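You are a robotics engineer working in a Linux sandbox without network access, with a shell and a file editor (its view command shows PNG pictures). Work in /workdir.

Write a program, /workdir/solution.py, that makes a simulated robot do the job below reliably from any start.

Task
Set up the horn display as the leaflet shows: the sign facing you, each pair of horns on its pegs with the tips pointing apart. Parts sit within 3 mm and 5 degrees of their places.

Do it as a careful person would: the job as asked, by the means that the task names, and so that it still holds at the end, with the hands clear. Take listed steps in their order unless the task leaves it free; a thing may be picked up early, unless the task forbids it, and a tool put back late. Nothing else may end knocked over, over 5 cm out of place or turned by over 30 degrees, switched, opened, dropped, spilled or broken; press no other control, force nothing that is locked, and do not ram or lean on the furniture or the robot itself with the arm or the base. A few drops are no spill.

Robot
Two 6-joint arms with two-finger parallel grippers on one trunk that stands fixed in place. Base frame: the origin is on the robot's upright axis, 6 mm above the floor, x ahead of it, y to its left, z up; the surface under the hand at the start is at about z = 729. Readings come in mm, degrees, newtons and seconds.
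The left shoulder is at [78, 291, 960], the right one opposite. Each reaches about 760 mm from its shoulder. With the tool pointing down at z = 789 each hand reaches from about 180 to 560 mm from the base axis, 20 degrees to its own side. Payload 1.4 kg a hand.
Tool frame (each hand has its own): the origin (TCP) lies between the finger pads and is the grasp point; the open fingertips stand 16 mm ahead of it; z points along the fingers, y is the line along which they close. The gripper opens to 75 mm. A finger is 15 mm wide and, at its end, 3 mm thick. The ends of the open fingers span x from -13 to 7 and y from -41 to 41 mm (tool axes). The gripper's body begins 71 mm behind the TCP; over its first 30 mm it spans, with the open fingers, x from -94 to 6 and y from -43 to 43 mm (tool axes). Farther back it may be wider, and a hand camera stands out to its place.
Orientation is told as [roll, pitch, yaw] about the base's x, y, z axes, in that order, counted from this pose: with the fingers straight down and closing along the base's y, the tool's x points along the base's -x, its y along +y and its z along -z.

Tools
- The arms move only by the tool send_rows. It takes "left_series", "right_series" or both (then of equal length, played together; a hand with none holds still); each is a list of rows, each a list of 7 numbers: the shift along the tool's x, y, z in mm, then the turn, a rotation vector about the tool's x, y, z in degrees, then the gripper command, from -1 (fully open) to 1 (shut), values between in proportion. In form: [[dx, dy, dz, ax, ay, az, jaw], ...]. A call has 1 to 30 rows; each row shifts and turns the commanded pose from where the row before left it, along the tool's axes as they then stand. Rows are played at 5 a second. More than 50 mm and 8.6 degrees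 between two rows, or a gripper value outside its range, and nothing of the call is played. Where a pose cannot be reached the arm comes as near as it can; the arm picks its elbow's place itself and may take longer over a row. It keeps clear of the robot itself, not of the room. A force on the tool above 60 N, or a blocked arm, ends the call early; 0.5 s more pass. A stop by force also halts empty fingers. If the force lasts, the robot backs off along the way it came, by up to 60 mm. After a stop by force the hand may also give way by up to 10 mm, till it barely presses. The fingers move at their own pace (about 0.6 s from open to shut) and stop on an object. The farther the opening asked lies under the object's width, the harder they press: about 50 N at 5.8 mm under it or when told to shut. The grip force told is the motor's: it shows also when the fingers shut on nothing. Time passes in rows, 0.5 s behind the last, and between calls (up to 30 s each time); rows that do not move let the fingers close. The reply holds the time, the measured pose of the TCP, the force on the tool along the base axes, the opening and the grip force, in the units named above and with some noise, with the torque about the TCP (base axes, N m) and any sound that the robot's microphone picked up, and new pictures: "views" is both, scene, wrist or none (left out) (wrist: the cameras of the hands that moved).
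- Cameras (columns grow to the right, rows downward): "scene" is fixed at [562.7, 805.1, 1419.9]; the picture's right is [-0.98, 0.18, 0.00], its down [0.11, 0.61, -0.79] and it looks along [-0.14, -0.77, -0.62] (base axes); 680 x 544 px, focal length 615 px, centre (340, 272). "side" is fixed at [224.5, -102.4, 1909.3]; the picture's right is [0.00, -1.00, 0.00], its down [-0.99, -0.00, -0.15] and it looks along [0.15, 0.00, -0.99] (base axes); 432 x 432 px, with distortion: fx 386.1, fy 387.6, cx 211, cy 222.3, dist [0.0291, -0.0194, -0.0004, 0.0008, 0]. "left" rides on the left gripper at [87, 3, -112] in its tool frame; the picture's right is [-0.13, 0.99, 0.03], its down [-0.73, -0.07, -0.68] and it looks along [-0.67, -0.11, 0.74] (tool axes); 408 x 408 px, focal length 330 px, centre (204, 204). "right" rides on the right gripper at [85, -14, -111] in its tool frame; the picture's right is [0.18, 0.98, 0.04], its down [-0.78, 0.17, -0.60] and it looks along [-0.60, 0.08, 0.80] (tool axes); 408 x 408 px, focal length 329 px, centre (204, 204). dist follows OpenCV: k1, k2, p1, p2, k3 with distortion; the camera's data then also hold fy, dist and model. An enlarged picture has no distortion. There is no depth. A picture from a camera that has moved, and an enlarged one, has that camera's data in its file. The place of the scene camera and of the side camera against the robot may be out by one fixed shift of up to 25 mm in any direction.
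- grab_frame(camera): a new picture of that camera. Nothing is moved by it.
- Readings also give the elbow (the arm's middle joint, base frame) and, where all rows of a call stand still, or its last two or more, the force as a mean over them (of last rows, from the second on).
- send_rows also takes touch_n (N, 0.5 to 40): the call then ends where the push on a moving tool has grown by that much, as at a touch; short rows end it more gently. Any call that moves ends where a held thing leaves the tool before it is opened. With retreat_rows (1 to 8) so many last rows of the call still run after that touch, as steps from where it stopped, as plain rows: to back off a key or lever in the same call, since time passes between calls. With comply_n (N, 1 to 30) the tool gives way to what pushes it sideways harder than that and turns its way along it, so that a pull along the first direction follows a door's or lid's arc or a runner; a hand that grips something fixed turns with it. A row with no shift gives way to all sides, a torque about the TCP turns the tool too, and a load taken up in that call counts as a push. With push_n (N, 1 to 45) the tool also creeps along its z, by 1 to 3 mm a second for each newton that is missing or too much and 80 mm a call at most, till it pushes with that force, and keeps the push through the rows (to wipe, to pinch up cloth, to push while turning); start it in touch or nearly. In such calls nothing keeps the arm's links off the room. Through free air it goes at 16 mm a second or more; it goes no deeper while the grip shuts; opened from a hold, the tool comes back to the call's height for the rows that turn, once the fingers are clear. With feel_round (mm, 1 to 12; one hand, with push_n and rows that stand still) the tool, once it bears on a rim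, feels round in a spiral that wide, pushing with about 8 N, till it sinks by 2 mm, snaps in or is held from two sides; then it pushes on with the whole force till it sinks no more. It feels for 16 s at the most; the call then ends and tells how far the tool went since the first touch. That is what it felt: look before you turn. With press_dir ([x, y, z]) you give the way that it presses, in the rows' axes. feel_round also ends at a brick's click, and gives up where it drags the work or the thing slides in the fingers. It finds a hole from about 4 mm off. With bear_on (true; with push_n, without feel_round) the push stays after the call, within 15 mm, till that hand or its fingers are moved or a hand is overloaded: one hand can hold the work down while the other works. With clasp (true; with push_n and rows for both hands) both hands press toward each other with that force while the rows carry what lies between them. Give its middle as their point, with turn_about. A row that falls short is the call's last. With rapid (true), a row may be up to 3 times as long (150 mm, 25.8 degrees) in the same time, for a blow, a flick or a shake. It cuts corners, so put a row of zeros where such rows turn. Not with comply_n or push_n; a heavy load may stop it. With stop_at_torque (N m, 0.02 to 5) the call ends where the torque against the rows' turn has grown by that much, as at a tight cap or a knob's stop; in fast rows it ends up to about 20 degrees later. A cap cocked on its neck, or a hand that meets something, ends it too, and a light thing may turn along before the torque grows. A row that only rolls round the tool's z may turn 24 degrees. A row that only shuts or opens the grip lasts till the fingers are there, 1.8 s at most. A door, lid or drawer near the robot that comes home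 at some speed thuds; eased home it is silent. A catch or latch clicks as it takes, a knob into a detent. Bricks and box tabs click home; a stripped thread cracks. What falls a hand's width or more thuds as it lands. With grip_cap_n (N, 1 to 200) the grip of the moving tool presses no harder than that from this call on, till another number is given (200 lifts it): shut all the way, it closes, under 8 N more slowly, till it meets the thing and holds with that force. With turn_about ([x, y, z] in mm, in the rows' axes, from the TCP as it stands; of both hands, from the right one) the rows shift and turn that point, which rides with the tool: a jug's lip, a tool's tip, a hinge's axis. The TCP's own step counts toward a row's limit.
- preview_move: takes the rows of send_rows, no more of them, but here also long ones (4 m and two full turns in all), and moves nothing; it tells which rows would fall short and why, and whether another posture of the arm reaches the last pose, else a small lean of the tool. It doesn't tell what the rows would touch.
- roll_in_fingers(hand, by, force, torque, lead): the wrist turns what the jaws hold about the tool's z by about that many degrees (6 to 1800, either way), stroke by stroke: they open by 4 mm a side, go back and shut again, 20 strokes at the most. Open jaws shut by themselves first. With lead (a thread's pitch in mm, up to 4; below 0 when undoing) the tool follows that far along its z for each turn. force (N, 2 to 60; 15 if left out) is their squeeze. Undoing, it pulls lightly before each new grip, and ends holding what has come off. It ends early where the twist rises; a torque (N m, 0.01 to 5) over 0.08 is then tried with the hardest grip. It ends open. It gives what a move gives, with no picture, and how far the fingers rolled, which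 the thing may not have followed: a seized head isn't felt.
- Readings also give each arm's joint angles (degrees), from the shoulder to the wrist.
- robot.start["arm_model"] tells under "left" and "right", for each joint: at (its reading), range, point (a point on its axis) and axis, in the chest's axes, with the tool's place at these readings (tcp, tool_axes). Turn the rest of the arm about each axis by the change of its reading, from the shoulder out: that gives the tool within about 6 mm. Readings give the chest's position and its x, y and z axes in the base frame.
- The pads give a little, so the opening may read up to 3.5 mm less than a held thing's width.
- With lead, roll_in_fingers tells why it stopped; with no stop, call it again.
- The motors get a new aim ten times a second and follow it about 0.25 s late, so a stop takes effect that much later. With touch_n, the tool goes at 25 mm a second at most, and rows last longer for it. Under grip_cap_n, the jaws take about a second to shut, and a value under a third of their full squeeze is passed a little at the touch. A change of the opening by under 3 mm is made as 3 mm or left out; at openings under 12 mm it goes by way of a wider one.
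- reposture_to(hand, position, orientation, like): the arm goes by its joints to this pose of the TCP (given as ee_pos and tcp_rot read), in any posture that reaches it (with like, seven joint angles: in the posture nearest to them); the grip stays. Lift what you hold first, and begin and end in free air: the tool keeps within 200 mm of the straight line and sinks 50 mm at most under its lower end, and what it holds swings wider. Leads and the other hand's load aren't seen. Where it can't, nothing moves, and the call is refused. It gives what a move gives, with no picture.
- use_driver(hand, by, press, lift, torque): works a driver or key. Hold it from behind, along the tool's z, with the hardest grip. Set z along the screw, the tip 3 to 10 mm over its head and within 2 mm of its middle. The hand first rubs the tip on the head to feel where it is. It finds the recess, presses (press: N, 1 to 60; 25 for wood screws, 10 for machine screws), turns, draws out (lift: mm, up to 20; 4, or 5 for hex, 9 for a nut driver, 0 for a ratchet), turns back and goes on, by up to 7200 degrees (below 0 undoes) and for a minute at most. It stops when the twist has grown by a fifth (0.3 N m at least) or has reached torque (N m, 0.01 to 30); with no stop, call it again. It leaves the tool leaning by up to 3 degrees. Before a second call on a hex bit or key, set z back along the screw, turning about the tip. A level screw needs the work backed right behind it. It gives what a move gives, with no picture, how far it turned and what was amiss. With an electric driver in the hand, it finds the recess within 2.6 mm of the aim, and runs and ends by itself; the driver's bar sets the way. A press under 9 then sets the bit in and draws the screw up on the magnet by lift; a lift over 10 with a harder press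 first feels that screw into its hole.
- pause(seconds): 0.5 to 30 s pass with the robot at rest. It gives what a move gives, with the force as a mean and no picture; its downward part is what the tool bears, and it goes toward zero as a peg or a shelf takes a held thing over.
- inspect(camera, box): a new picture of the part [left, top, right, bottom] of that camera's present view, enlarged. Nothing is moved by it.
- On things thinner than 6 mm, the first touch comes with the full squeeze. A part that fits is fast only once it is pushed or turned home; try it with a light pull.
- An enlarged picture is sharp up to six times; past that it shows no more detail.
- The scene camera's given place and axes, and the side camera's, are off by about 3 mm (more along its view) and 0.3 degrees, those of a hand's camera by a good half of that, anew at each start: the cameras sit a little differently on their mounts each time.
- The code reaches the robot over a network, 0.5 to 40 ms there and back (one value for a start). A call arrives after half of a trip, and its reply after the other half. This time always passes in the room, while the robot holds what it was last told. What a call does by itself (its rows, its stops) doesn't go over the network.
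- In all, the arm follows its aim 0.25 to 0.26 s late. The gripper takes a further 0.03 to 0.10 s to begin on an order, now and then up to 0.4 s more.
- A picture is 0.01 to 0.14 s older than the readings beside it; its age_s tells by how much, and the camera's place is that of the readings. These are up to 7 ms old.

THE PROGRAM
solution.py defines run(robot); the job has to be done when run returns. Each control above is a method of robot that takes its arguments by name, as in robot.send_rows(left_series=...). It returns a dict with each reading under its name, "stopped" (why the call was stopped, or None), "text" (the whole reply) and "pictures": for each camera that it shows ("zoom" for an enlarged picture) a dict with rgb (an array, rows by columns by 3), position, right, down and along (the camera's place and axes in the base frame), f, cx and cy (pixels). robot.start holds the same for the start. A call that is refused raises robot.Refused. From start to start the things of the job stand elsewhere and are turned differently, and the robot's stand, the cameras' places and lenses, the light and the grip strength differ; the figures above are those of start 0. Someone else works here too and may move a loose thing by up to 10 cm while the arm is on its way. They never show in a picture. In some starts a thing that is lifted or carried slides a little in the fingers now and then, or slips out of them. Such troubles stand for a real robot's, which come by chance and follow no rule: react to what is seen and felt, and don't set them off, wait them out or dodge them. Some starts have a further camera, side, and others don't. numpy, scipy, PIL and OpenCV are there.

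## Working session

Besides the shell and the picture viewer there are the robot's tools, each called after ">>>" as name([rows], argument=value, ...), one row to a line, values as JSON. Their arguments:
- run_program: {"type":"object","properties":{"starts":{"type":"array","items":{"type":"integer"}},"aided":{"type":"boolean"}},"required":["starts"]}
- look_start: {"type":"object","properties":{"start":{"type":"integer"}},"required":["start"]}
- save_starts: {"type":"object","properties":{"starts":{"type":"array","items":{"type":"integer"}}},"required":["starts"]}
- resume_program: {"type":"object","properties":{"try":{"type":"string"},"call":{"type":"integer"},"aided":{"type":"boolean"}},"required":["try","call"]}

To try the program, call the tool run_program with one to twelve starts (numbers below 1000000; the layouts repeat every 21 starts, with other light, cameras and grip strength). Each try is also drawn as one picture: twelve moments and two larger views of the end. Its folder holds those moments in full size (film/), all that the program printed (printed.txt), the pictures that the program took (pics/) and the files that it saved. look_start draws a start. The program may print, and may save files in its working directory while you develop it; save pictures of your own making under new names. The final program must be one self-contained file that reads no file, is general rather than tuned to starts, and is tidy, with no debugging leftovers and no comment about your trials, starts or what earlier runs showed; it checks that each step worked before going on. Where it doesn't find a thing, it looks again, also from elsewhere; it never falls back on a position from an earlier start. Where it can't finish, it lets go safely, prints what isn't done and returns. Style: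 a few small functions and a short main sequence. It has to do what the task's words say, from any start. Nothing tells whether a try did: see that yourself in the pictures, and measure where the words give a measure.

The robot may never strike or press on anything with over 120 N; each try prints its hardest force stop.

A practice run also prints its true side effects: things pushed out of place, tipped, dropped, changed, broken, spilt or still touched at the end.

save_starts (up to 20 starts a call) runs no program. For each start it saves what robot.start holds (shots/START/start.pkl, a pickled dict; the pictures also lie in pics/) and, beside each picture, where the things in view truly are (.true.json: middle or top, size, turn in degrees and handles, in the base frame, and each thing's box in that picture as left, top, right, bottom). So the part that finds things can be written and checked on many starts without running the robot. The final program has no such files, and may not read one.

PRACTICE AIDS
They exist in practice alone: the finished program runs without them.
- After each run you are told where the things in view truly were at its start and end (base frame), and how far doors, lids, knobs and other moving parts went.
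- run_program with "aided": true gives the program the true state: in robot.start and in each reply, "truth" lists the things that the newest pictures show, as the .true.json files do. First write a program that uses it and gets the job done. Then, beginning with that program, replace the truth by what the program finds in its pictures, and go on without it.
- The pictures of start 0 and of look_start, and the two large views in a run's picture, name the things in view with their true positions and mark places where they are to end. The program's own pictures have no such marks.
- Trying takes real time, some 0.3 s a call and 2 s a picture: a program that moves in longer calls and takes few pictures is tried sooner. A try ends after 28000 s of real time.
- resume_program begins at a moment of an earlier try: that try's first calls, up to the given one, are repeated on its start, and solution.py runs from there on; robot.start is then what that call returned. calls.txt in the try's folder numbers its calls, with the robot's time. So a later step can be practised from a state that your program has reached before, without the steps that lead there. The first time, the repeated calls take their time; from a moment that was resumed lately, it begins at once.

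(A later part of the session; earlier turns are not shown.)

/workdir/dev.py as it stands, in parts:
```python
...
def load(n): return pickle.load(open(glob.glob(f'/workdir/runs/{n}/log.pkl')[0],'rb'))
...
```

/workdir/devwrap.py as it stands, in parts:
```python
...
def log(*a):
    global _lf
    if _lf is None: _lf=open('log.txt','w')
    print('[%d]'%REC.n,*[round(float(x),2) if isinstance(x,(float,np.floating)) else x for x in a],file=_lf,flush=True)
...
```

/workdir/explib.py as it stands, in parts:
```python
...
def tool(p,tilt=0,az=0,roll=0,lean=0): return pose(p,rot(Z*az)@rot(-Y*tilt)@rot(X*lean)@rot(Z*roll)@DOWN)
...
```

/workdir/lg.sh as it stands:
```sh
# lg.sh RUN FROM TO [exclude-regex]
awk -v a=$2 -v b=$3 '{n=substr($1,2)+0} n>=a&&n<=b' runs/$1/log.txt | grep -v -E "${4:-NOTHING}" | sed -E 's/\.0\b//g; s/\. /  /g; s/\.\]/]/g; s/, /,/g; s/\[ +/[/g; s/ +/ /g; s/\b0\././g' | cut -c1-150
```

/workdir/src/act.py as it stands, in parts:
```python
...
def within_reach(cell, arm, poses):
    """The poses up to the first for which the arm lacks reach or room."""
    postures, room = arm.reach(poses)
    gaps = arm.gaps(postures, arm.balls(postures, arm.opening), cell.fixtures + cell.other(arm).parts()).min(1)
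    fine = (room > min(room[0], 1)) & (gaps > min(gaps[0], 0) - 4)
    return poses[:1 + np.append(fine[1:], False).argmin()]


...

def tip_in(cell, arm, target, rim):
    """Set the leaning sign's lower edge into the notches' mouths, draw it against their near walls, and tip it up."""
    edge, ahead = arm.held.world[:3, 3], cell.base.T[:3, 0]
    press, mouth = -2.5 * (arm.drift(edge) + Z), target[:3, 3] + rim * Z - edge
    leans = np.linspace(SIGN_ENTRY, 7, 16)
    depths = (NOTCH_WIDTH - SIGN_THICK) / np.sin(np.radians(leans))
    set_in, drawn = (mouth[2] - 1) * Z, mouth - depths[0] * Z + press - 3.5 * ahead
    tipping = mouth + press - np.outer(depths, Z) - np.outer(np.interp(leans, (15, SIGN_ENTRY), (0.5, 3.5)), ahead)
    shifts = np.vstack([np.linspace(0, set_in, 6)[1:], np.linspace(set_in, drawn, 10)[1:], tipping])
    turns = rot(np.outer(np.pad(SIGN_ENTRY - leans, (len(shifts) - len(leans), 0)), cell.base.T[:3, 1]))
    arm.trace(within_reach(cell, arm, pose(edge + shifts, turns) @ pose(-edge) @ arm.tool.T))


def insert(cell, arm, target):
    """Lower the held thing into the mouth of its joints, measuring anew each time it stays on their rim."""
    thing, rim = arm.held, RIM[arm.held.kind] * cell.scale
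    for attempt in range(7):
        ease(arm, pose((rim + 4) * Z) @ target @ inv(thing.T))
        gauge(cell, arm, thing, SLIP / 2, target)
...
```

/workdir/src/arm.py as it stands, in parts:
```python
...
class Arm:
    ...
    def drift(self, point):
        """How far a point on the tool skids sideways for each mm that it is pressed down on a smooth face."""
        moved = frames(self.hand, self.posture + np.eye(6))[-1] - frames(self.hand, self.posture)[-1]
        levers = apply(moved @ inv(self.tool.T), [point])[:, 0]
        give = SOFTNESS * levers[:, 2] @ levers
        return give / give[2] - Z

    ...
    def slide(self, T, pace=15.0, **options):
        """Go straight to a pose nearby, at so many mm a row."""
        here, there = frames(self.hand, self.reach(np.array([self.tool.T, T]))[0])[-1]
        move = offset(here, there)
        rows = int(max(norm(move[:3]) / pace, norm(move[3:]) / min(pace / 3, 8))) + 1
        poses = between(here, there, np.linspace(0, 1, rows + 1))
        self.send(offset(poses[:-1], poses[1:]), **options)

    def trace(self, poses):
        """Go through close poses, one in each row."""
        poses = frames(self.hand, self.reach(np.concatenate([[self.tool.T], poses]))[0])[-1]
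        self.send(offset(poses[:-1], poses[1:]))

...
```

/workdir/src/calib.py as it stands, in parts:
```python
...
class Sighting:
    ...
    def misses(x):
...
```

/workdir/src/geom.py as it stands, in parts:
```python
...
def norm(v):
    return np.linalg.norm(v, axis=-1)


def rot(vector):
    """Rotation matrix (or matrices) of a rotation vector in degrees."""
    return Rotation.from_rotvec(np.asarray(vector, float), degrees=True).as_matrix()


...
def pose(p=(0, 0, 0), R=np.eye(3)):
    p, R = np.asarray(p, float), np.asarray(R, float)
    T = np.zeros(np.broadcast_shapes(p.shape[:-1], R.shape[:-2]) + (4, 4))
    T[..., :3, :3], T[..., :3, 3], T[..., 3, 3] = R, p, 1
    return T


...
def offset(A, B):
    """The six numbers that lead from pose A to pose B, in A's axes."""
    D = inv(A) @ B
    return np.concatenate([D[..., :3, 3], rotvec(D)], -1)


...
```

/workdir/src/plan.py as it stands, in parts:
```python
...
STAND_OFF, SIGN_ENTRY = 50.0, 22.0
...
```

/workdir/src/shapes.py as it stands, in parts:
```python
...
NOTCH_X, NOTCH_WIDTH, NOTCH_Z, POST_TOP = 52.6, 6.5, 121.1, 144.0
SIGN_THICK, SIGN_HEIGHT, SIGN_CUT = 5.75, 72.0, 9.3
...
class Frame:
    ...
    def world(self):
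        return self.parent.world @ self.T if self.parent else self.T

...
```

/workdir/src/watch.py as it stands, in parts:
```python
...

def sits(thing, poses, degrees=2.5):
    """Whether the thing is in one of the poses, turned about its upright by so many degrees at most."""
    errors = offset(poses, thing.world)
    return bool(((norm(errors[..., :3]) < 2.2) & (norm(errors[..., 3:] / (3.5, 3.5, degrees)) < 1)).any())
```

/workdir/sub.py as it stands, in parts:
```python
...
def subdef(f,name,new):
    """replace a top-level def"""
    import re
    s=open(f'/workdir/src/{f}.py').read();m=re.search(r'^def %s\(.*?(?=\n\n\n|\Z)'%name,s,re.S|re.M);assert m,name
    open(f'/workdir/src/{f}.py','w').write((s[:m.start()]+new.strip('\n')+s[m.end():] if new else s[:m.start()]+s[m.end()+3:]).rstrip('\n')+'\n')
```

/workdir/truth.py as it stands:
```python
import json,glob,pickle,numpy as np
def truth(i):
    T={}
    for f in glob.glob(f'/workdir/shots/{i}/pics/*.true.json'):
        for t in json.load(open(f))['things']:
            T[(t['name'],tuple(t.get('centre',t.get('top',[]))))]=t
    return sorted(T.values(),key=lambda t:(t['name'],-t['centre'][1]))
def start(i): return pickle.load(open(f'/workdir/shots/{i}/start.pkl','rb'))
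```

```bash
cd /workdir && grep -n -A22 "^def plan_nudge" src/plan.py; grep -n -E "^(SIGN|NOTCH|POST|MOUTH|LEANS|HOVER|SPARE|STAND_OFF|SLOT|TENON|STEP|ROW|PEG|TAB|SHELF)" src/*.py; grep -n -A22 "^def sign_shape" src/shapes.py
```

```text
245:def plan_nudge(cell, sign, goal):
246-    """How to push the sign, which stands in the notches but off to one side, with the back of a finger on its end."""
247-    side, moves = np.copysign(1, offset(goal, sign.T)[1]), []
248-    turns = spun(turn(np.outer((15, 30, 45), -side * X))[:, None] @ turn(np.outer((0, 180), Z)), (-40, -20, 0, 20, 40))
249-    spots = [(0, side * LENGTH / 2 * cell.scale, z, 0, z / 60) for z in (30, 42, 54)]
250-    grips = grips_at(spots, turns[:, :3, :3], range(-90, 91, 15), 8)
251-    outward = side * grips.pose[:, 1, :3]
252-    grips.pose = grips.pose @ pose(np.outer(np.sign(outward[:, 1]) * SPARE["sign"] / 2, Y))
253-    grips.aside, grips.cost = pose(14 * outward), grips.cost + 3 * (1 - abs(outward[:, 1]))
254-    for arm in cell.arms:
255-        upper = arm.opened(SPARE["sign"])[arm.hand_balls[:, 2] < -15]
256-        free = usable(cell, arm, sign, sign.T, grips[clearance(carried(sign.T @ grips.pose, upper), [sign]) > 1])
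257-        moves += [Move(grip.cost, "nudge", arm, grip, goal) for grip in free]
258-    return cheapest(moves)
259-
260-
261-def plan(cell, thing, goal):
262-    """The next move that brings a thing, loose or in a hand, toward its goal."""
263-    holders = [arm for arm in cell.arms if arm.held is thing]
264-    if holders:
265-        entries = [(arm, grip_list([inv(thing.T)], [arm.opening], [0])) for arm in holders]
266-    elif thing.kind == "sign" and (abs(offset(goal[0], thing.T)) < (4, 20, 14, 4, 4, 4)).all():
267-        return plan_nudge(cell, thing, goal[0])
src/plan.py:6:SPARE = {"side": 26, "sign": 24, "shelf": 10, "horn": 11}
src/plan.py:7:HOVER = {"side": (0, 0, 32), "sign": (0, 0, 46), "shelf": (-10, 0, 30), "horn": (0, 0, 26)}
src/plan.py:8:MOUTH = {"side": -TENON_DEPTH, "sign": 0.0, "shelf": -SHELF_THICK, "horn": 0.0}
src/plan.py:9:LEANS = {"shelf": {0: 0, 2: 0.5, 4: 1.1, 6: 2, 8: 3.7, 10: 6.7}, "sign": {2: 0, 5: 0.5, 8: 1.3, 10: 2.5, 12: 4.5, 14: 7, 16: 11}}
src/plan.py:10:STAND_OFF, SIGN_ENTRY = 50.0, 22.0
src/shapes.py:129:SLOT_X, SLOT_Y, SIDE_THICK, TENON_DEPTH, TAB_HEIGHT, CHAMFER = 26.0, 126.7, 8.6, 14.4, 10.7, 1.6
src/shapes.py:130:ROW_X, STEP_Z, PEG_Y = (-68.9, -15.4, 38.3), (34.5, 77.7), (84.6, 34.5, -34.5, -84.6)
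src/shapes.py:131:SHELF_WIDTH, SHELF_THICK, PEG_HEIGHT, PEG_RADIUS = 49.9, 8.6, 10.4, 2.7
src/shapes.py:132:NOTCH_X, NOTCH_WIDTH, NOTCH_Z, POST_TOP = 52.6, 6.5, 121.1, 144.0
src/shapes.py:133:SIGN_THICK, SIGN_HEIGHT, SIGN_CUT = 5.75, 72.0, 9.3
172:def sign_shape():
173-    """The sign, lettering toward -x; its frame lies in the middle of its lower edge."""
174-    x, y = span(0, SIGN_THICK), span(0, LENGTH)
175-    cuts = [p for a, b in (span(-SLOT_Y, 10.6), span(SLOT_Y, 10.6))
176-            for p in ((a, 0), (a, SIGN_CUT), (b, SIGN_CUT), (b, 0))]
177-    polygon = [(y[0], 0)] + cuts + [(y[1], 0), (y[1], SIGN_HEIGHT), (y[0], SIGN_HEIGHT)]
178-    blocks = [box(x, y, (SIGN_CUT, SIGN_HEIGHT))] + [
179-        box(x, (polygon[i][0], polygon[i + 1][0]), (0, SIGN_HEIGHT)) for i in (0, 4, 8)]
180-    return Shape(blocks, prism(polygon, 0, *x))
181-
182-
183-def base_shape():
184-    return board(BASE_DEPTH, BASE_HEIGHT, span(SLOT_X, 68.0), 9.35) + pegs(ROW_X[0])
185-
186-
187-def shelf_shape():
188-    return board(SHELF_WIDTH, SHELF_THICK, span(0, 23.9), 9.35) + pegs(0)
189-
190-
191-def horn_line(t):
192-    """Centres and radii of the horn, from its foot (0) to its tip (1), which leans toward +x."""
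193-    lean, girth = CubicSpline(np.linspace(0, 1, len(HORN_LEAN)), [HORN_LEAN, HORN_GIRTH], 1)(t)
194-    return np.column_stack([lean, 0 * t, HORN_FOOT + HORN_HEIGHT * t]), girth
```

```bash
cd /workdir && bash lg.sh 024_start42 550 580; ls runs/024_start42/dbg | awk '$1>"0549" && $1<"0581"'; cat dm.py; sed -n 560,572p runs/024_start42/calls.txt | cut -c1-200
```

```text
[550] meas sign [1.57,1.54] [[.87,229],[.77,298],[.85,94]] seat [.9 1.5 -.1 .1 -.5 .1] piv [-.3 .2 0 ]
[550] AUDIT .83 [.9 -5.5 9.6 .1 -.5 .1]
[550] == nudge .9 right sign [-7.7 -162.2 28.9] [9.7 .7 -2.5] [0 0 0]
[558] meas sign [1.66] [[.86,313]] seat [0 -0 -.1 -0 0 -0 ] piv [.9 -.2 1.2]
[559] ease [13.2 -1.3 -3.4] push [-1.6 -.1 -1.3] [-1.1,-.2,.8]
[560] ease [26.3 -2.5 -6.8] push [-2 1.1 -1.1] [-.2,1.4,-.2]
[566] meas sign [1.61] [[.83,305]] seat [-.1 -0 .1 -0 .1 -0 ] piv [0 -.1 -1 ]
[567] ease [12.1 -1.2 -1.9] push [.8 -.2 .8] [-1.4,.6,.3]
[568] ease [24.2 -2.3 -3.8] push [1.2 -.4 1.4] [-.6,.7,.6]
[569] settle 1 .67 F[1.7,-.8,0] g24/0 lag[.8 1.6 -1.7]
[569] nudge -5.55 16.05 F[1.7,-.8,0] g24/0 lag[.8 1.6 -1.7]
[570] nudged [-.2 15.6 -7.5] F[-.9,-.9,.8] g23.7/0 lag[.7 1.2 -1.1]
[579] meas sign [.92,1.55] [[.88,227],[.76,313],[.85,92]] seat [.9 -5.4 9.6 .1 -.6 .1] piv [-.1 -.2 -.1]
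[579] AUDIT .84 [.9 -5.4 9.6 .1 -.6 .1]
[579] == nudge .9 right sign [-7.7 -162.2 28.9] [9.7 .7 -2.5] [0 0 0]
0550.jpg
0558.jpg
0566.jpg
0579.jpg
# dm.py DIR n n n.. : pack debug pictures into tmp/m.png
import cv2,numpy as np,sys,os
d=sys.argv[1];d='tmp/dbg' if d=='-' else f'runs/{d}/dbg'
if os.path.exists('tmp/m.png'): os.remove('tmp/m.png')
tiles=[]
for n in sys.argv[2:]:
    im=cv2.imread(d+'/%04d.jpg'%int(n))
    for y in range(0,im.shape[0],408):
        for x in range(0,im.shape[1],408):
            t=im[y:y+408,x:x+408].copy()
            if t.mean()>3: cv2.putText(t,n,(3,16),0,.55,(0,0,255),2);tiles.append(t)
k=3 if len(tiles)<10 and len(tiles) not in(4,7,8) else 4;k=min(k,len(tiles));tiles+=[tiles[0]*0]*(-len(tiles)%k)
im=np.vstack([np.hstack(tiles[i:i+k]) for i in range(0,len(tiles),k)])
if k==4: im=cv2.resize(im,None,fx=.8,fy=.8,interpolation=cv2.INTER_AREA)
cv2.imwrite('tmp/m.png',im)
560 584.4 s send_rows
561 584.5 s inspect
562 584.5 s inspect
563 584.5 s inspect
564 584.6 s inspect
565 584.6 s inspect
566 584.7 s inspect
567 586.0 s send_rows
568 587.2 s send_rows
569 587.9 s send_rows
570 591.4 s send_rows
571 593.0 s send_rows
572 594.9 s send_rows
```

```bash
cd /workdir && cat src/hand.py src/arm.py
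```

```text
# ---------------------------------------------------------------- the robot's own body
# Levels of a finger along the tool's z: its back edge (x), its inner and its outer face (y).
FINGER = np.array([(13.7, -4.2, 0, 2.9), (0, -19.2, 0.6, 5.3), (-15, -31.6, 1.3, 8.3), (-34, -48.2, 2.3, 16.7),
                   (-44, -68, 2.8, 22), (-54, -94, 3.3, 26), (-72, -94, 3.5, 27)], float)
FINGER_FRONT, FULL_OPEN = 6.5, 75.0
LIMBS = {1: Shape([box((-40, 40), (-42, 42), (0, 300))]), 2: Shape([box((-30, 280), (-42, 42), (20, 95))]),
         3: Shape([box((-35, 100), (-40, 40), (-108, 30))])}
LIMB_BALLS = {1: [(0, 0, z, 55) for z in (150, 210, 270)], 2: [(x, 0, 58, 52) for x in (45, 95, 145, 195, 245)],
              3: [(0, 0, -74, 46), (70, 0, -74, 46), (60, 0, -25, 46)]}
LIMB_BALL_COUNT, UPPER_ARM_GIRTH = sum(map(len, LIMB_BALLS.values())), 57.0
CAMERA_BODY = Shape([box((-13, 13), (-13, 13), (-24, -3))])


@functools.lru_cache(maxsize=None)
def hand_shape(opening):
    blocks, edges = [box((-94, 9), (-46, 46), (-92, -62)), box((-74, -14), (-28, 28), (-200, -90))], []
    for side in (-1, 1):
        levels = [box((back, FINGER_FRONT), side * (opening / 2 + np.array(faces)), [z]) for z, back, *faces in FINGER]
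        blocks += [np.vstack(pair) for pair in zip(levels, levels[1:])]
        edges += [line(a[i], b[i], 2) for a, b in zip(levels[:3], levels[1:]) for i in (0, 3)]
        edges += [line(*levels[0][pair], 2) for pair in ([0, 2], [2, 3])]
    return Shape(blocks, np.vstack(edges), rough=0.3)


def hand_balls(lens):
    """Balls that fill the shut hand: centre, radius, and the way each goes as the jaws open."""
    balls = [(x, y, -81, 19, 0) for x in (-79, -56, -32, -9) for y in (-27, 0, 27)]
    balls += [(-44, 0, z, 36, 0) for z in (-110, -140)] + [(*lens + (6, 0, -7), 22, 0)]
    balls += [(x, lens[1] / 2, -120, 12, 0) for x in (0, 20, 40, 60)]
    for z in (14.4, 9, 3, -4, -12, -21, -32, -44, -57):
        back, inner, outer = (np.interp(-z, -FINGER[:, 0], column) for column in FINGER.T[1:])
        radius = (outer - inner) / 2 + 0.01 * (16 - z)
        for x in np.linspace(back + radius - 2, FINGER_FRONT - radius, int((9 - back) / (4 + radius)) + 1):
            balls += [(x, side * (inner + radius), z, radius, side) for side in (-1, 1)]
    return np.array(balls, float)


def carried(T, balls):
    """Balls (centre, radius) carried by one pose or by each of many."""
    centres = apply(T, balls[..., :3])
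    return np.concatenate([centres, np.broadcast_to(balls[..., 3:4], centres.shape[:-1] + (1,))], -1)


def clearance(balls, obstacles, far=30.0):
    """The least gap, up to far, between each group of balls and the obstacles."""
    flat = balls.reshape(-1, 4).astype(np.float32)
    centres, radii = flat[:, :3].copy(), flat[:, 3].copy()
    squares, gaps = (centres * centres).sum(1), np.full(len(flat), float(far))
    for obstacle in obstacles:
        W, shape = obstacle.world, obstacle.shape
        middle = apply(W, shape.middle).astype(np.float32)
        rough = np.sqrt(abs(squares - centres @ (2 * middle) + middle @ middle)) - radii - float(shape.radius)
        near = np.flatnonzero(rough < far)
        for part in np.array_split(near, len(near) // 4000 + 1) if len(near) else ():
            fine = shape.distance(apply(inv(W), centres[part])) - radii[part]
            gaps[part] = np.minimum(gaps[part], np.maximum(rough[part], fine))
    return gaps.reshape(balls.shape[:-1]).min(-1)

# ---------------------------------------------------------------- one arm
# How far an arm may differ from its readings: joint zeros, sag, the tool's seat, the shoulder's seat.
FLAW_SIZES = np.array([[0.7, 0.7, 0.7, 3, 3, 3], [0, 0.04, 0.08, 0.25, 0.3, 0],
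                       [1.5, 1.5, 1.5, 0.25, 0.25, 0.25], [2, 2, 2, 0.3, 0.3, 0.3]])
SOFTNESS = np.array([1, 1, 1, 9, 9, 9])
HOME = np.array([0.0, 5, 13, -18, 0, 0])
HOME_LEVERS = (frames("left", HOME + np.eye(6))[-1] - frames("left", HOME)[-1])[:, :3, 3]


def shifting(q, shift):
    """The joint turns that shift the tool a little without turning it, as far as the elbow allows."""
    a, cos, sin = np.moveaxis(np.radians(q), -1, 0), np.cos, np.sin
    pitch, bend = a[1] + a[2] + a[3], a[2] + np.arctan2(LINKS[3, 0], LINKS[3, 2])
    lean, length, lever = a[1] + 0.49 * bend, 516 * cos(bend / 2), 258 * sin(bend / 2)
    swing = (shift[1] * cos(a[0]) - shift[0] * sin(a[0])) / np.maximum(20 + length * sin(lean) - 74 * sin(pitch), 60)
    roll = -swing * cos(pitch) / np.maximum(cos(a[4]), 0.2)
    tip = roll * sin(a[4])
    out = shift[0] * cos(a[0]) + shift[1] * sin(a[0]) + 74 * tip * cos(pitch)
    up = shift[2] - 74 * tip * sin(pitch)
    nod = (out * cos(lean) - up * sin(lean)) / np.maximum(length, 60)
    fold = -(out * sin(lean) + up * cos(lean)) * lever / np.maximum(lever, 100) ** 2
    return np.degrees(np.stack([swing, nod - 0.49 * fold, fold, tip - nod - 0.51 * fold, swing * sin(pitch), roll], -1))


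def joint_errors(q, flaws):
    """By how much the joints differ from their readings, which are right for the tool's place at home."""
    a = np.radians(q)
    pitch = a[..., 1:4].sum(-1)
    wrist = -np.sin(pitch) * (1 + 0.7 * np.cos(a[..., 4]))
    elbow = wrist + 5.5 * np.cos(a[..., 1] + a[..., 2] - 0.25)
    loads = [0 * pitch, elbow + 9 * np.sin(a[..., 1]), elbow, wrist, -0.75 * np.sin(a[..., 4]) * np.cos(pitch), 0 * pitch]
    return flaws[0] + flaws[1] * np.stack(loads, -1) + shifting(q, -flaws[0] @ HOME_LEVERS)


def shoulder_error(hand, flaws):
    return pose(SHOULDER[hand]) @ step(flaws[3]) @ pose(-SHOULDER[hand])


def true_frames(hand, q, flaws):
    seat = shoulder_error(hand, flaws)
    *links, tool = (seat @ T for T in frames(hand, q + joint_errors(q, flaws)))
    return links + [tool @ step(flaws[2])]


class Trouble(Exception):
    """A step did not work out."""


class Arm:
    """An arm with its readings, its measured flaws, its camera and what it holds."""

    def __init__(self, robot, hand):
        self.robot, self.hand, self.held, self.jaw = robot, hand, None, FULL_OPEN
        self.flaws, self.bias, self.held_width, self.doubts = np.zeros((4, 6)), np.eye(4), 0.0, 0
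        self.read(robot.start)
        self.aim = self.sensed
        self.mount = self.told_mount = inv(self.sensed) @ camera_pose(robot.start["pictures"][hand])
        self.hand_balls = hand_balls(self.mount[:3, 3])
        self.rest = np.array([20.0 if hand == "left" else -20.0, -18, 8, -5, 0, 0])

    def read(self, reply):
        turned = Rotation.from_euler("xyz", reply[self.hand + "_tcp_rot"], degrees=True).as_matrix()
        self.posture, self.opening = joints_of(self.hand, reply), reply[self.hand + "_grip_width"]
        self.sense(pose(reply[self.hand + "_ee_pos"], turned @ DOWN))

    def sense(self, sensed):
        """Renew the tool's frame from a reading of its pose."""
        self.sensed = sensed
        self.modelled = self.corrected(sensed, self.posture, self.flaws)
        self.tool = Frame(self.modelled @ self.bias, hand_shape(round(self.opening)))
        if self.held:
            self.held.parent = self.tool

    def locate(self, T):
        """Take it that the tool truly has this pose, and errs alike nearby."""
        self.bias = step(offset(self.modelled, T))
        self.sense(self.sensed)

    def corrected(self, sensed, q, flaws):
        return sensed @ inv(frames(self.hand, q)[-1]) @ true_frames(self.hand, q, flaws)[-1]

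    def reach(self, T):
        """The joint readings at which the tool truly has these poses, and the room to the limits."""
        true, room = solve_arm(self.hand, inv(shoulder_error(self.hand, self.flaws)) @ T
                               @ inv(step(self.flaws[2]) @ self.bias))
        q = true - self.flaws[0]
        for _ in range(4):
            q = true - joint_errors(q, self.flaws)
        return q, np.minimum(room, np.minimum(q - LOW, HIGH - q).min(-1))

    def hand_parts(self, T=None, opening=FULL_OPEN):
        """The hand and its camera, where they are now or at another pose."""
        tool = self.tool if T is None else Frame(T, hand_shape(round(min(opening, FULL_OPEN))))
        return [tool, Frame(self.mount, CAMERA_BODY, tool)]

    def parts(self, q=None, opening=FULL_OPEN):
        """The arm's bodies, where they are now or in another posture."""
        links = true_frames(self.hand, self.posture if q is None else q, self.flaws)
        return self.hand_parts(None if q is None else links[-1], opening) + [Frame(links[j], shape) for j, shape in LIMBS.items()]

    def rest_toward(self, point):
        """Let the arm rest, from now on, with its camera on a point."""
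        x, y, _ = point - SHOULDER[self.hand]
        self.rest = np.array([np.clip(np.degrees(np.arctan2(y, x)), -40, 40), -17, 14, -6, 0, 0])

    def opened(self, opening):
        return self.hand_balls[:, :4] + np.multiply.outer(opening / 2, np.outer(self.hand_balls[:, 4], (0, 1, 0, 0)))

    def balls(self, q, opening, load=None):
        """Balls that fill the arm and its load in each posture."""
        links = true_frames(self.hand, q, self.flaws)
        tool = links[-1] @ self.bias
        groups = [carried(links[j], np.array(balls, float)) for j, balls in LIMB_BALLS.items()]
        groups += [carried(tool, self.opened(np.minimum(opening, FULL_OPEN)))]
        return np.concatenate(groups + ([carried(tool @ load.T, load.shape.balls)] if load else []), -2)

    def gaps(self, q, balls, obstacles, far=30.0):
        """How far each of the arm's balls is from the obstacles and, beyond the wrist, from the upper arm."""
        local = apply(inv(frames(self.hand, q)[1]), balls[..., :3])
        own = norm(local - np.clip(local, 0, LINKS[2])) - balls[..., 3] - UPPER_ARM_GIRTH
        own[..., :LIMB_BALL_COUNT] = far
        return np.minimum(own, clearance(balls[..., None, :], obstacles, far))

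    @property
    def lag(self):
        """How far the tool stands off its command."""
        return self.sensed[:3, 3] - self.aim[:3, 3]

    def drift(self, point):
        """How far a point on the tool skids sideways for each mm that it is pressed down on a smooth face."""
        moved = frames(self.hand, self.posture + np.eye(6))[-1] - frames(self.hand, self.posture)[-1]
        levers = apply(moved @ inv(self.tool.T), [point])[:, 0]
        give = SOFTNESS * levers[:, 2] @ levers
        return give / give[2] - Z

    def send(self, steps, jaw=None, **options):
        """Play steps of the tool, while the jaws go evenly to another opening if one is given."""
        before, self.jaw = self.jaw, self.jaw if jaw is None else min(jaw, FULL_OPEN)
        rows = np.column_stack([steps, 1 - 2 * np.linspace(before, self.jaw, len(steps) + 1)[1:] / FULL_OPEN]).tolist()
        for first in range(0, len(rows), 30):
            reply = self.robot.send_rows(**{self.hand + "_series": rows[first:first + 30]}, **options)
            self.read(reply)
            self.aim = functools.reduce(np.matmul, step(steps[first:first + 30]), self.aim)
            if reply["stopped"] or "out of reach" in reply["text"]:
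                self.aim = self.sensed
                log('STOP', reply["stopped"], reply["text"][-400:])
                raise Trouble(f"the {self.hand} arm was stopped ({reply['stopped'] or 'out of reach'})")

    def follow(self, postures, paces):
        """Go through closely spaced postures, at so many mm a row."""
        poses = frames(self.hand, postures)[-1]
        moves = offset(poses[:-1], poses[1:])
        rows = np.max([norm(moves[:, :3]) / paces[1:], norm(moves[:, 3:]) / np.minimum(paces[1:] / 3, 7.6),
                       abs(np.diff(postures, axis=0)).max(1) / 11], 0)
        clock = np.concatenate([[0], np.cumsum(rows + 1e-6)])
        ticks = np.linspace(0, clock[-1], int(clock[-1]) + 2)
        poses = frames(self.hand, np.column_stack([np.interp(ticks, clock, q) for q in postures.T]))[-1]
        poses = poses @ step(np.linspace(offset(poses[0], self.aim), 0, len(poses)))
        self.send(offset(poses[:-1], poses[1:]))

    def slide(self, T, pace=15.0, **options):
        """Go straight to a pose nearby, at so many mm a row."""
        here, there = frames(self.hand, self.reach(np.array([self.tool.T, T]))[0])[-1]
        move = offset(here, there)
        rows = int(max(norm(move[:3]) / pace, norm(move[3:]) / min(pace / 3, 8))) + 1
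        poses = between(here, there, np.linspace(0, 1, rows + 1))
        self.send(offset(poses[:-1], poses[1:]), **options)

    def trace(self, poses):
        """Go through close poses, one in each row."""
        poses = frames(self.hand, self.reach(np.concatenate([[self.tool.T], poses]))[0])[-1]
        self.send(offset(poses[:-1], poses[1:]))

    def set_jaw(self, opening, **options):
        self.send(np.zeros((1, 6)), opening, **options)
```

```bash
cd /workdir && cat sub.py && cat > tmp/a.py <<'EOF'
from sub import *
subdef('act','tip_in','''def tip_in(cell, arm, target, rim):
    """Set the leaning sign's lower edge into the notches' mouths, draw it against their near walls, and tip it up."""
    sign, ahead, lag = arm.held, cell.base.T[:3, 0], arm.lag
    leans = np.r_[[SIGN_ENTRY] * 3, np.linspace(SIGN_ENTRY, 7, 16)]
    seats = target[:3, 3] + np.outer(rim - (NOTCH_WIDTH - SIGN_THICK) / np.sin(np.radians(leans)), Z)
    press = -arm.drift(seats[0]) - Z
    arm.slide(pose((seats[0] - sign.world[:3, 3]) * Z) @ arm.tool.T, 1.5)
    log('   set in', misses(cell, sign, target).ravel(), 'push', arm.lag - lag)
    for pull in (3, 6, 9):
        arm.slide(pose(seats[0] - sign.world[:3, 3] + arm.lag - lag + press - pull * ahead) @ arm.tool.T, 1)
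        log('   drawn', pull, misses(cell, sign, target).ravel(), 'push', arm.lag - lag)
        if misses(cell, sign, target)[:, 0].max() < 0.5:
            break
    edge, pulls = sign.world[:3, 3], np.interp(leans, (15, SIGN_ENTRY), (1.5, pull - 1))
    aims = seats + arm.lag - lag + 2.5 * press - np.outer(pulls, ahead)
    turns = rot(np.outer(SIGN_ENTRY - leans, cell.base.T[:3, 1]))
    arm.trace(within_reach(cell, arm, pose(aims, turns) @ pose(-edge) @ arm.tool.T))
''')
EOF
python - < tmp/a.py; grep -n -E "TROUBLE|AUDIT|CHECK" runs/023_start27/log.txt | sed -E 's/\.0\b//g; s/\. /  /g; s/\[ +/[/g; s/ +/ /g' | cut -c1-100 | tail -50
```

```text
def sub(f,a,b):
    s=open(f'/workdir/src/{f}.py').read();assert s.count(a)==1,(f,s.count(a),a[:60]);open(f'/workdir/src/{f}.py','w').write(s.replace(a,b))
def subdef(f,name,new):
    """replace a top-level def"""
    import re
    s=open(f'/workdir/src/{f}.py').read();m=re.search(r'^def %s\(.*?(?=\n\n\n|\Z)'%name,s,re.S|re.M);assert m,name
    open(f'/workdir/src/{f}.py','w').write((s[:m.start()]+new.strip('\n')+s[m.end():] if new else s[:m.start()]+s[m.end()+3:]).rstrip('\n')+'\n')
857:[1651] AUDIT 0.77 [0.1 -0.4 3.1 -0.8 1.1 -2.1]
893:[1708] AUDIT 0.75 [-0.1 0 2.6 -0.8 1.3 -0.7]
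921:[1752] AUDIT 0.72 [-0.9 -0.4 3.1 -0.5 1.7 -1.3]
949:[1794] AUDIT 0.74 [0 -0.4 0.7 -0 0 1.3]
980:[1847] AUDIT 0.6 [0.5 -0.7 0.5 -0 0 -0.8]
987:[1862] CHECK left black horn 0.63 [-0.5 0.1 -0.1 0 -0 0.8]
988:[1862] CHECK right black horn 0.65 [0.1 -0.4 -0.1 0 -0 0.1]
989:[1862] CHECK left red horn 0.58 [-0.1 0.3 0.2 0 -0 0.6]
990:[1862] CHECK right red horn 0.65 [-0.1 -0 -0.1 0 0 1 ]
991:[1862] CHECK left white horn 0.75 [-0.2 0.1 2.1 0.3 1.5 2.2]
992:[1862] CHECK right white horn 0.81 [-0 -0.1 3.3 0.2 1 -0 ]
999:[1884] CHECK right blue horn 0.66 [0.7 0.2 0.8 0 -0 0.1]
1000:[1884] CHECK left blue horn 0.64 [0 -0.4 0.5 -0 0 -0.7]
1001:[1884] CHECK right green horn 0.66 [0 -0.1 0.1 0 0 -0 ]
1002:[1884] CHECK left green horn 0.65 [0.5 -0.4 0.4 0 0 -1.7]
1003:[1884] CHECK right gold horn 0.61 [0.5 0.2 0.5 -0 0 0.9]
1004:[1884] CHECK left gold horn 0.56 [0.2 -0.7 0.6 -0 0 -0.9]
1034:[1934] AUDIT 0.7 [-0.3 0.3 2.8 -0.7 1.7 0.1]
1062:[1980] AUDIT 0.75 [0.2 -0.1 2.4 -0.7 1.6 -1.3]
1090:[2029] AUDIT 0.72 [-0.4 0.2 2.5 -0.6 1.6 -1.3]
1117:[2074] AUDIT 0.73 [-1.4 -0.1 3.2 -0.4 1.6 -0.9]
1145:[2120] AUDIT 0.68 [-0.7 -0 2.6 -1.1 2.2 1.1]
1174:[2170] AUDIT 0.68 [-0.2 -0.7 2.3 -1.1 1.7 -1.2]
1229:[2249] AUDIT 0.72 [0.1 0.1 2.1 -1.6 1.3 -2.2]
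1240:[2271] AUDIT 0.79 [0.1 -0.7 1.9 -1.5 1 0.8]
1247:[2292] CHECK left black horn 0.62 [-0.6 0.1 -0.3 0 -0 0.4]
1248:[2292] CHECK right black horn 0.6 [0.2 -0.3 0 -0 -0 -0.7]
1249:[2292] CHECK left red horn 0.6 [-0 0.2 0.1 0 -0 0 ]
1250:[2292] CHECK right red horn 0.67 [-0.4 0.1 -0.1 0 0 0.5]
1251:[2292] CHECK left white horn 0.78 [0.1 0.1 1.7 0.7 1 2.5]
1252:[2292] CHECK right white horn 0.82 [-0.3 -0.6 2.7 -0.9 1.2 1.8]
1259:[2310] CHECK right blue horn 0.67 [0.5 0.1 0.9 0 0 0.6]
1260:[2310] CHECK left blue horn 0.66 [0 -0.2 0.3 0 -0 -2.4]
1261:[2310] CHECK right green horn 0.65 [-0.2 -0 0.4 -0 0 -0.5]
1262:[2310] CHECK left green horn 0.65 [0.5 -0.2 0.2 0 -0 -2.8]
1263:[2310] CHECK right gold horn 0.59 [0.3 0.2 0.9 -0 0 1 ]
1264:[2310] CHECK left gold horn 0.57 [0.4 -0.7 0.7 0 0 -1.1]
1294:[2356] AUDIT 0.73 [0 0.1 1.8 -1.3 1.6 1.4]
1301:[2372] CHECK left black horn 0.59 [-0.4 0.1 -0.1 0 0 0.4]
1302:[2372] CHECK right black horn 0.63 [0.2 -0.2 0 0 -0 -0.2]
1303:[2372] CHECK left red horn 0.63 [-0 0.1 0.8 -0 -0 1.4]
1304:[2372] CHECK right red horn 0.66 [-0.2 0 -0 0 0 0.9]
1305:[2372] CHECK left white horn 0.78 [0 0.1 2 0.4 1.5 2.4]
1306:[2372] CHECK right white horn 0.75 [0.2 0.5 3.2 0.1 1.1 1.6]
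1313:[2391] CHECK right blue horn 0.65 [0.7 0.1 0.9 0 0 0.8]
1314:[2391] CHECK left blue horn 0.67 [-0.1 -0.3 0.2 -0 0 -2.1]
1315:[2391] CHECK right green horn 0.66 [-0.1 0 0.5 0 0 -0.3]
1316:[2391] CHECK left green horn 0.61 [0.5 -0.3 0.3 0 0 -3 ]
1317:[2391] CHECK right gold horn 0.6 [0.2 0.1 0.8 -0 0 1.1]
1318:[2391] CHECK left gold horn 0.56 [0.2 -0.7 0.6 -0 0 -1 ]
```

```bash
cd /workdir && cat > tmp/a.py <<'EOF'
import pickle
from truth import *
for i in (27,6,2,7):
    print(i,[(t['name'].replace(' horn',''),t['size']) for t in truth(i) if 'horn' in t['name']])
T=pickle.load(open('runs/023_start27/end.pkl','rb'))
for t in T: print(t['name'],t['centre'],t['yaw'],t['tilt'])
EOF
python - < tmp/a.py; python dm.py 023_start27 1651 1708
```

```text
27 [('black stall', [32.0, 39.0, 66.0]), ('black stall', [32.0, 39.0, 66.0]), ('blue stall', [32.0, 39.0, 66.0]), ('blue stall', [32.0, 39.0, 66.0]), ('gold stall', [32.0, 39.0, 66.0]), ('green stall', [32.0, 39.0, 66.0]), ('green stall', [32.0, 39.0, 66.0]), ('red stall', [32.0, 39.0, 66.0]), ('red stall', [32.0, 39.0, 66.0]), ('white stall', [32.0, 39.0, 66.0]), ('white stall', [32.0, 39.0, 66.0])]
6 [('black stall', [32.0, 39.0, 66.0]), ('black stall', [32.0, 39.0, 66.0]), ('blue stall', [32.0, 39.0, 66.0]), ('blue stall', [32.0, 39.0, 66.0]), ('gold stall', [32.0, 39.0, 66.0]), ('green stall', [32.0, 39.0, 66.0]), ('green stall', [32.0, 39.0, 66.0]), ('red stall', [32.0, 39.0, 66.0]), ('red stall', [32.0, 39.0, 66.0]), ('white stall', [32.0, 39.0, 66.0]), ('white stall', [32.0, 39.0, 66.0])]
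2 [('black stall', [30.0, 38.0, 64.0]), ('black stall', [30.0, 38.0, 64.0]), ('blue stall', [30.0, 38.0, 64.0]), ('blue stall', [30.0, 38.0, 64.0]), ('gold stall', [30.0, 38.0, 64.0]), ('green stall', [30.0, 38.0, 64.0]), ('green stall', [30.0, 38.0, 64.0]), ('red stall', [30.0, 38.0, 64.0]), ('red stall', [30.0, 38.0, 64.0]), ('white stall', [30.0, 38.0, 64.0]), ('white stall', [30.0, 38.0, 64.0])]
7 [('black stall', [31.0, 39.0, 65.0]), ('black stall', [31.0, 39.0, 65.0]), ('blue stall', [31.0, 39.0, 65.0]), ('gold stall', [31.0, 39.0, 65.0]), ('gold stall', [31.0, 39.0, 65.0]), ('green stall', [31.0, 39.0, 65.0]), ('green stall', [31.0, 39.0, 65.0]), ('red stall', [31.0, 39.0, 65.0]), ('red stall', [31.0, 39.0, 65.0]), ('white stall', [31.0, 39.0, 65.0]), ('white stall', [31.0, 39.0, 65.0])]
stepped side [606.0, 0.0, 838.0] -100.0 0
peg shelf [542.0, -119.0, 817.0] 80.0 0
stepped side [562.0, -254.0, 838.0] -100.0 0
peg shelf [596.0, -129.0, 861.0] -100.0 0
stall sign [637.0, -137.0, 922.0] -100.0 0
black stall horn [601.0, -99.0, 893.0] 171.0 0
black stall horn [611.0, -41.0, 893.0] -8.0 0
blue stall horn [581.0, -218.0, 893.0] 171.0 0
blue stall horn [591.0, -160.0, 893.0] -12.0 0
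red stall horn [548.0, -88.0, 849.0] 172.0 0
red stall horn [557.0, -31.0, 849.0] -9.0 0
green stall horn [527.0, -208.0, 849.0] 170.0 0
green stall horn [537.0, -149.0, 849.0] -12.0 0
white stall horn [495.0, -80.0, 805.0] 172.0 0
white stall horn [504.0, -22.0, 805.0] -9.0 0
gold stall horn [484.0, -141.0, 805.0] -10.0 0
```

View /workdir/tmp/m.png

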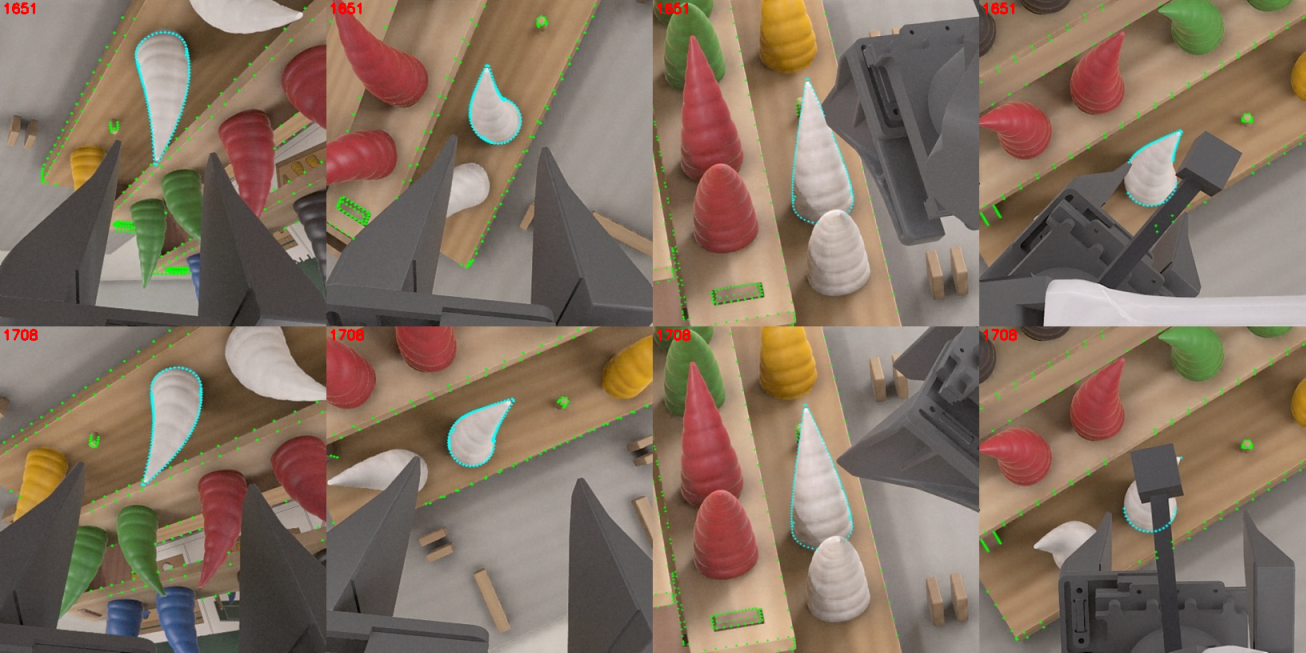

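```bash
cd /workdir && cat > tmp/a.py <<'EOF'
from sub import *
subdef('watch','sits','''def sits(thing, poses, degrees=2.5):
    """Whether the thing is in one of the poses, turned about its upright by so many degrees at most."""
    errors = offset(poses, thing.world) / (2.2, 2.2, 5 if thing.kind == "horn" else 2.2, 3.5, 3.5, degrees)
    return bool(((norm(errors[..., :3]) < 1) & (norm(errors[..., 3:5]) < 1) & (abs(errors[..., 5]) < 1)).any())
''')
EOF
python - < tmp/a.py; for s in 53 35 43; do echo == $s; grep -E "TROUBLE|STOP|#####" runs/024_start$s/log.txt | cut -c1-100; done
```

```text
== 53
[126] ##### left side 214.2
[212] ##### right side 290.0
[224] TROUBLE something is in the way to the side
[286] ##### lower shelf 354.6
[364] ##### upper shelf 403.2
[433] ##### sign 449.6
[525] ##### left black horn 524.8
== 35
[132] ##### left side 220.3
[152] TROUBLE the side is stuck
[191] TROUBLE the side has slid in the fingers
[266] ##### right side 346.1
[347] ##### lower shelf 421.6
[435] ##### upper shelf 471.6
[633] TROUBLE the shelf did not go into its joints
[700] ##### sign 623.0
[1106] ##### sign 930.0
== 43
[111] ##### left side 186.8
[191] ##### right side 257.1
[302] ##### lower shelf 356.8
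[384] ##### upper shelf 402.3
[433] STOP None ngles: [14.0, 73.1, 0.0, 20.2, 75.9, 39.2, -64.1]
[433] TROUBLE the right arm was stopped (out of reach)
[567] ##### sign 518.0
[778] TROUBLE the sign did not go into its joints
[937] TROUBLE the sign did not go into its joints
[1120] ##### left black horn 956.8
```

```bash
cd /workdir && bash lg.sh 024_start53 212 226; echo; bash lg.sh 024_start35 132 192 "ease"; echo; bash lg.sh 024_start35 435 700 "meas|ease|settle|off" | cut -c1-110; echo; bash lg.sh 024_start43 384 460 "meas|ease|settle" | cut -c1-120
```

```text
[212] ##### right side 290
[212] == hand over 5.78 right side [1.2 -0 66.7] [-3.1 0 -9.5] [0 0 0]
[217] meas side [1.44,1.33] [[.73,619]] seat [0 -0 -0 -.1 -0 -.1] piv [5.4 1 -.2]
[218] ease [1.1 -.5 -13.7] push [-.1 -.2 1.2] [0,.1,0]
[219] ease [2.1 -.9 -27.4] push [-.3 -.1 0 ] [.6,0,.4]
[222] meas side [1.37,1.3] [[.7,554]] seat [-0 -0 -0 -.1 0 -0 ] piv [2.6 -.1 -0 ]
[223] ease [2.2 -.5 -10.4] push [-2.1 .3 7.9] [-2.3,.6,20.4]
[224] TROUBLE something is in the way to the side

[132] ##### left side 220.3
[132] == hand over 4.38 right side [57.7 -0 89.3] [-9.5 0 -3.1] [0 0 0]
[138] meas side [1.43,1.4] [[.73,727]] seat [-0 0 -0 0 -0 0] piv [-1.9 .5 -1.4]
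[144] meas side [1.56] [[.78,692]] seat [-.1 0 0 0 -0 0 ] piv [-4.2 -4.1 -3.8]
[146] settle 0 .45 F[1.5,2.3,0] g34.6/0 lag[-.5 .3 1.9]
[148] grip 8.6 8.91 [.5 0 -1.2 -.1 .2 .3] F[0,-1.7,-.9] g8.6/39 lag[-1.4 .6 1.4]
[152] TROUBLE the side is stuck
[158] follow_base .71 [.2 -.1 -.2 .1 .3 0 ] .71
[164] meas side [.64,1.4] [[.72,865]] seat [-0 -3.9 -1.3 -.6 .5 4.2] piv [-.4 -.1 .3]
[164] == hand over 5.12 right side [57.8 -0 112.7] [-9.8 0 -2.1] [0 0 0]
[169] meas side [1.5] [[.76,704]] seat [0 0 -.1 -0 -0 -0 ] piv [.3 -.3 -.6]
[174] meas side [1.43,1.36] [[.72,691]] seat [-0 -0 -0 -0 -0 -0] piv [-3.3 .2 -1.7]
[177] settle 1 .52 F[-1.2,-1.9,-.2] g34.6/0 lag[-1.2 .3 1.5]
[179] grip 8.6 8.91 [.7 .1 .1 -.1 .3 -0 ] F[-.1,-1.5,.3] g8.6/33 lag[-.9 .7 .4]
[185] meas side [1.48] [[.76,620]] seat [0 .4 -.6 .1 .1 0 ] piv [.6 -.2 -.3]
[191] meas side [.59,1.54] [[.81,494]] seat [16.1 -.2 3.1 .6 5.3 -0 ] piv [-.7 .2 .8]
[191] TROUBLE the side has slid in the fingers

[435] ##### upper shelf 471.6
[435] == mount 5.14 left shelf [-0 21.9 2.2] [0 -7.1 -7.1] [0 -6 0]
[459] grip 51.2 51.69 [.4 -.1 -.5 -.2 .3 -.1] F[.5,.7,.6] g51.2/33 lag[.8 .6 .1]
[496] rub? [.2 1.2 4.7 .1 1.2 5 ] push [1.7 .3 -1.7] [-1.7,-.5,-.8]
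[502] PLUNGED 0 [-1.8 .6 9.4 -2 .5 9.3] rim 11.08 push [1.9 .2 -1.4] drift [.4 -.4] F[-1.7,-.5,-.8] g50.9/30 l
[516] rub? [-3.7 1.1 6.5 -4.1 1.1 6.5] push [-2 -.2 -.1] [1.8,.2,-1]
[522] PLUNGED 1 [-6.1 .8 11.7 -6.2 .8 10.6] rim 11.08 push [-1.9 -.2 .3] drift [.4 -.4] F[1.8,.2,-1] g50.9/30 
[535] rub? [-1.3 .5 8.8 -.9 .5 9.2] push [.2 -.5 2.4] [-1,-.1,-1]
[536] rub? [-.2 .2 5.6 0 .2 6.8] push [-.2 -.8 1.8] [2.2,-.8,-1.5]
[542] PLUNGED 2 [-.6 .3 8 -1.4 .3 8.9] rim 11.08 push [-.1 -.8 2.3] drift [.4 -.4] F[2.2,-.8,-1.5] g50.9/30 la
[559] rub? [-3.1 .3 5.4 -3.6 .3 4.6] push [-.8 -.7 -1.6] [2.2,-.2,-.1]
[565] PLUNGED 3 [-5.9 .4 10 -6 .4 9.8] rim 11.08 push [-.7 -.5 -1.1] drift [.4 -.4] F[2.2,-.2,-.1] g50.9/30 la
[578] rub? [-2.4 1 7.8 -2.7 .9 6.9] push [-.7 -.1 .8] [1.2,-.2,-.2]
[584] PLUNGED 4 [-6 .2 14.5 -5.7 .2 12.3] rim 11.08 push [-.4 -.2 1.4] drift [.4 -.4] F[1.2,-.2,-.2] g50.9/30 
[602] rub? [-2.8 -.1 4.3 -2 -.1 4.6] push [-.1 -.1 -2.1] [2.1,.4,.3]
[608] PLUNGED 5 [-5 -.1 9.7 -4.3 -.1 9.4] rim 11.08 push [.2 -.3 -1.4] drift [.4 -.4] F[2.1,.4,.3] g50.9/30 la
[626] rub? [-.2 2.4 8.3 .1 2.4 8.2] push [.5 .5 1.6] [3.5,-1.2,-1.6]
[632] PLUNGED 6 [-3.5 2.1 11.6 -3.2 2.1 11.5] rim 11.08 push [.7 .5 1.9] drift [.4 -.4] F[3.5,-1.2,-1.6] g50.9
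[633] TROUBLE the shelf did not go into its joints
[641] follow_base .69 [-.9 -.3 -1.3 .2 .4 .3] .72
[641] == mount 7.2 left shelf [-.1 19.9 11.4] [0 -7.1 -7 ] [0 -8 0]
[676] rub? [.2 1.5 7 -.2 1.5 7 ] push [1.2 .7 .4] [3.1,-.9,-1]
[682] PLUNGED 0 [-.9 .5 8.2 -1 .5 8.3] rim 11.08 push [1 .4 .8] drift [.4 -.4] F[3.1,-.9,-1] g50.9/30 lag[-0 2
[684] righted [-2.2 -.5 10.5 -.1 -6.8 -.1] F[1.7,-.9,-.7] g50.9/30 lag[-1.1 .9 -.7]
[699] AUDIT .73 [.3 -.6 -0 0 -.2 -0 ]
[700] ##### sign 623
[700] == hand over 8.86 right sign [-0 -36.1 61.8] [0 -3.1 -9.5] [0 0 0]

[384] ##### upper shelf 402.3
[384] == mount 5.81 right shelf [-0 -6.4 4.4] [0 7.1 -7.1] [0 -6 0]
[408] grip 47.4 48.13 [-1 -.1 -.3 -.1 .3 -.2] F[-.1,-.3,.5] g47.4/36 lag[1.5 1.3 -0 ]
[431] off [-50.2 -10.9 22.5 -.5 -.3 0 ]
[433] STOP None ngles: [14,73.1,0,20.2,75.9,39.2,-64.1]
[433] TROUBLE the right arm was stopped (out of reach)
[440] follow_base .67 [-.2 -0 .5 -.1 .1 -.1] .68
[440] == hand over 8.36 right shelf [3.3 -5.6 3.9] [-2.2 7.5 -6.2] [0 0 0]
```

```bash
cd /workdir && bash lg.sh 024_start35 148 152; bash lg.sh 024_start35 476 543 "ease" | cut -c1-150; python dm.py 024_start35 522
```

```text
[148] grip 8.6 8.91 [.5 0 -1.2 -.1 .2 .3] F[0,-1.7,-.9] g8.6/39 lag[-1.4 .6 1.4]
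[149] ease [0 0 10.7] push [-.6 -.2 -7.6] [-.4,-.3,-1.6]
[152] TROUBLE the side is stuck
[476] meas shelf [1.45] [[.74,353]] seat [.1 0 -.2 .1 .1 -.1] piv [-0 -.2 -.1]
[483] meas shelf [1.36,1.33] [[.72,401],[.64,213],[.77,321]] seat [1.3 -.1 -1.4 -.1 -.1 .1] piv [-2.8 1.7 .5]
[483] off [-10.3 7 31.8 .5 .1 0 ]
[492] meas shelf [1.34,1.29] [[.69,384],[.58,172],[.78,315]] seat [.4 0 -.6 0 .1 0 ] piv [2.4 .2 -6.4]
[492] off [1.4 .4 7.1 .4 .9 -0 ]
[495] settle 3 .49 F[2.1,-.6,-1.4] g50.9/30 lag[-1.2 2.7 -2.4]
[496] rub? [.2 1.2 4.7 .1 1.2 5 ] push [1.7 .3 -1.7] [-1.7,-.5,-.8]
[502] meas shelf [1.39,1.34] [[.73,395],[.65,167],[.8,310]] seat [-0 -0 0 -.1 .1 .1] piv [-2.4 -.6 4.1]
[502] off [-1 .6 9.5 -0 -.6 .1]
[502] PLUNGED 0 [-1.8 .6 9.4 -2 .5 9.3] rim 11.08 push [1.9 .2 -1.4] drift [.4 -.4] F[-1.7,-.5,-.8] g50.9/30 lag[.7 2.9 -3.8]
[510] meas shelf [1.37,1.31] [[.72,386],[.65,184],[.78,307]] seat [-.1 0 0 0 0 0 ] piv [1.9 .2 -3.5]
[510] off [3.1 -.3 11.7 -0 0 .1]
[515] settle 5 .71 F[2.1,.2,-.9] g50.9/30 lag[.4 2.1 -3.7]
[516] rub? [-3.7 1.1 6.5 -4.1 1.1 6.5] push [-2 -.2 -.1] [1.8,.2,-1]
[522] meas shelf [1.4,1.36] [[.73,400],[.65,163],[.81,306]] seat [0 0 .1 -0 -0 -0 ] piv [-2.5 -.3 4.3]
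[522] off [-5 1.1 11.7 -.2 -.2 0 ]
[522] PLUNGED 1 [-6.1 .8 11.7 -6.2 .8 10.6] rim 11.08 push [-1.9 -.2 .3] drift [.4 -.4] F[1.8,.2,-1] g50.9/30 lag[-1.5 1.9 -3.5]
[530] meas shelf [1.38,1.34] [[.72,387],[.65,183],[.78,311]] seat [0 -.1 -0 -.1 0 .1] piv [2.2 .2 -4.3]
[530] off [3.1 -.2 13.5 -.1 -0 .2]
[534] settle 4 .7 F[1.5,-.7,-1.1] g50.9/30 lag[-.6 3 -4.8]
[535] rub? [-1.3 .5 8.8 -.9 .5 9.2] push [.2 -.5 2.4] [-1,-.1,-1]
[536] rub? [-.2 .2 5.6 0 .2 6.8] push [-.2 -.8 1.8] [2.2,-.8,-1.5]
[542] meas shelf [1.41,1.37] [[.72,391],[.65,169],[.81,311]] seat [-.1 -0 -0 0 .1 -0 ] piv [-1.1 .2 1.6]
[542] off [-.2 .3 8.5 .2 -.4 .1]
[542] PLUNGED 2 [-.6 .3 8 -1.4 .3 8.9] rim 11.08 push [-.1 -.8 2.3] drift [.4 -.4] F[2.2,-.8,-1.5] g50.9/30 lag[-.8 2.1 -2.5]
```

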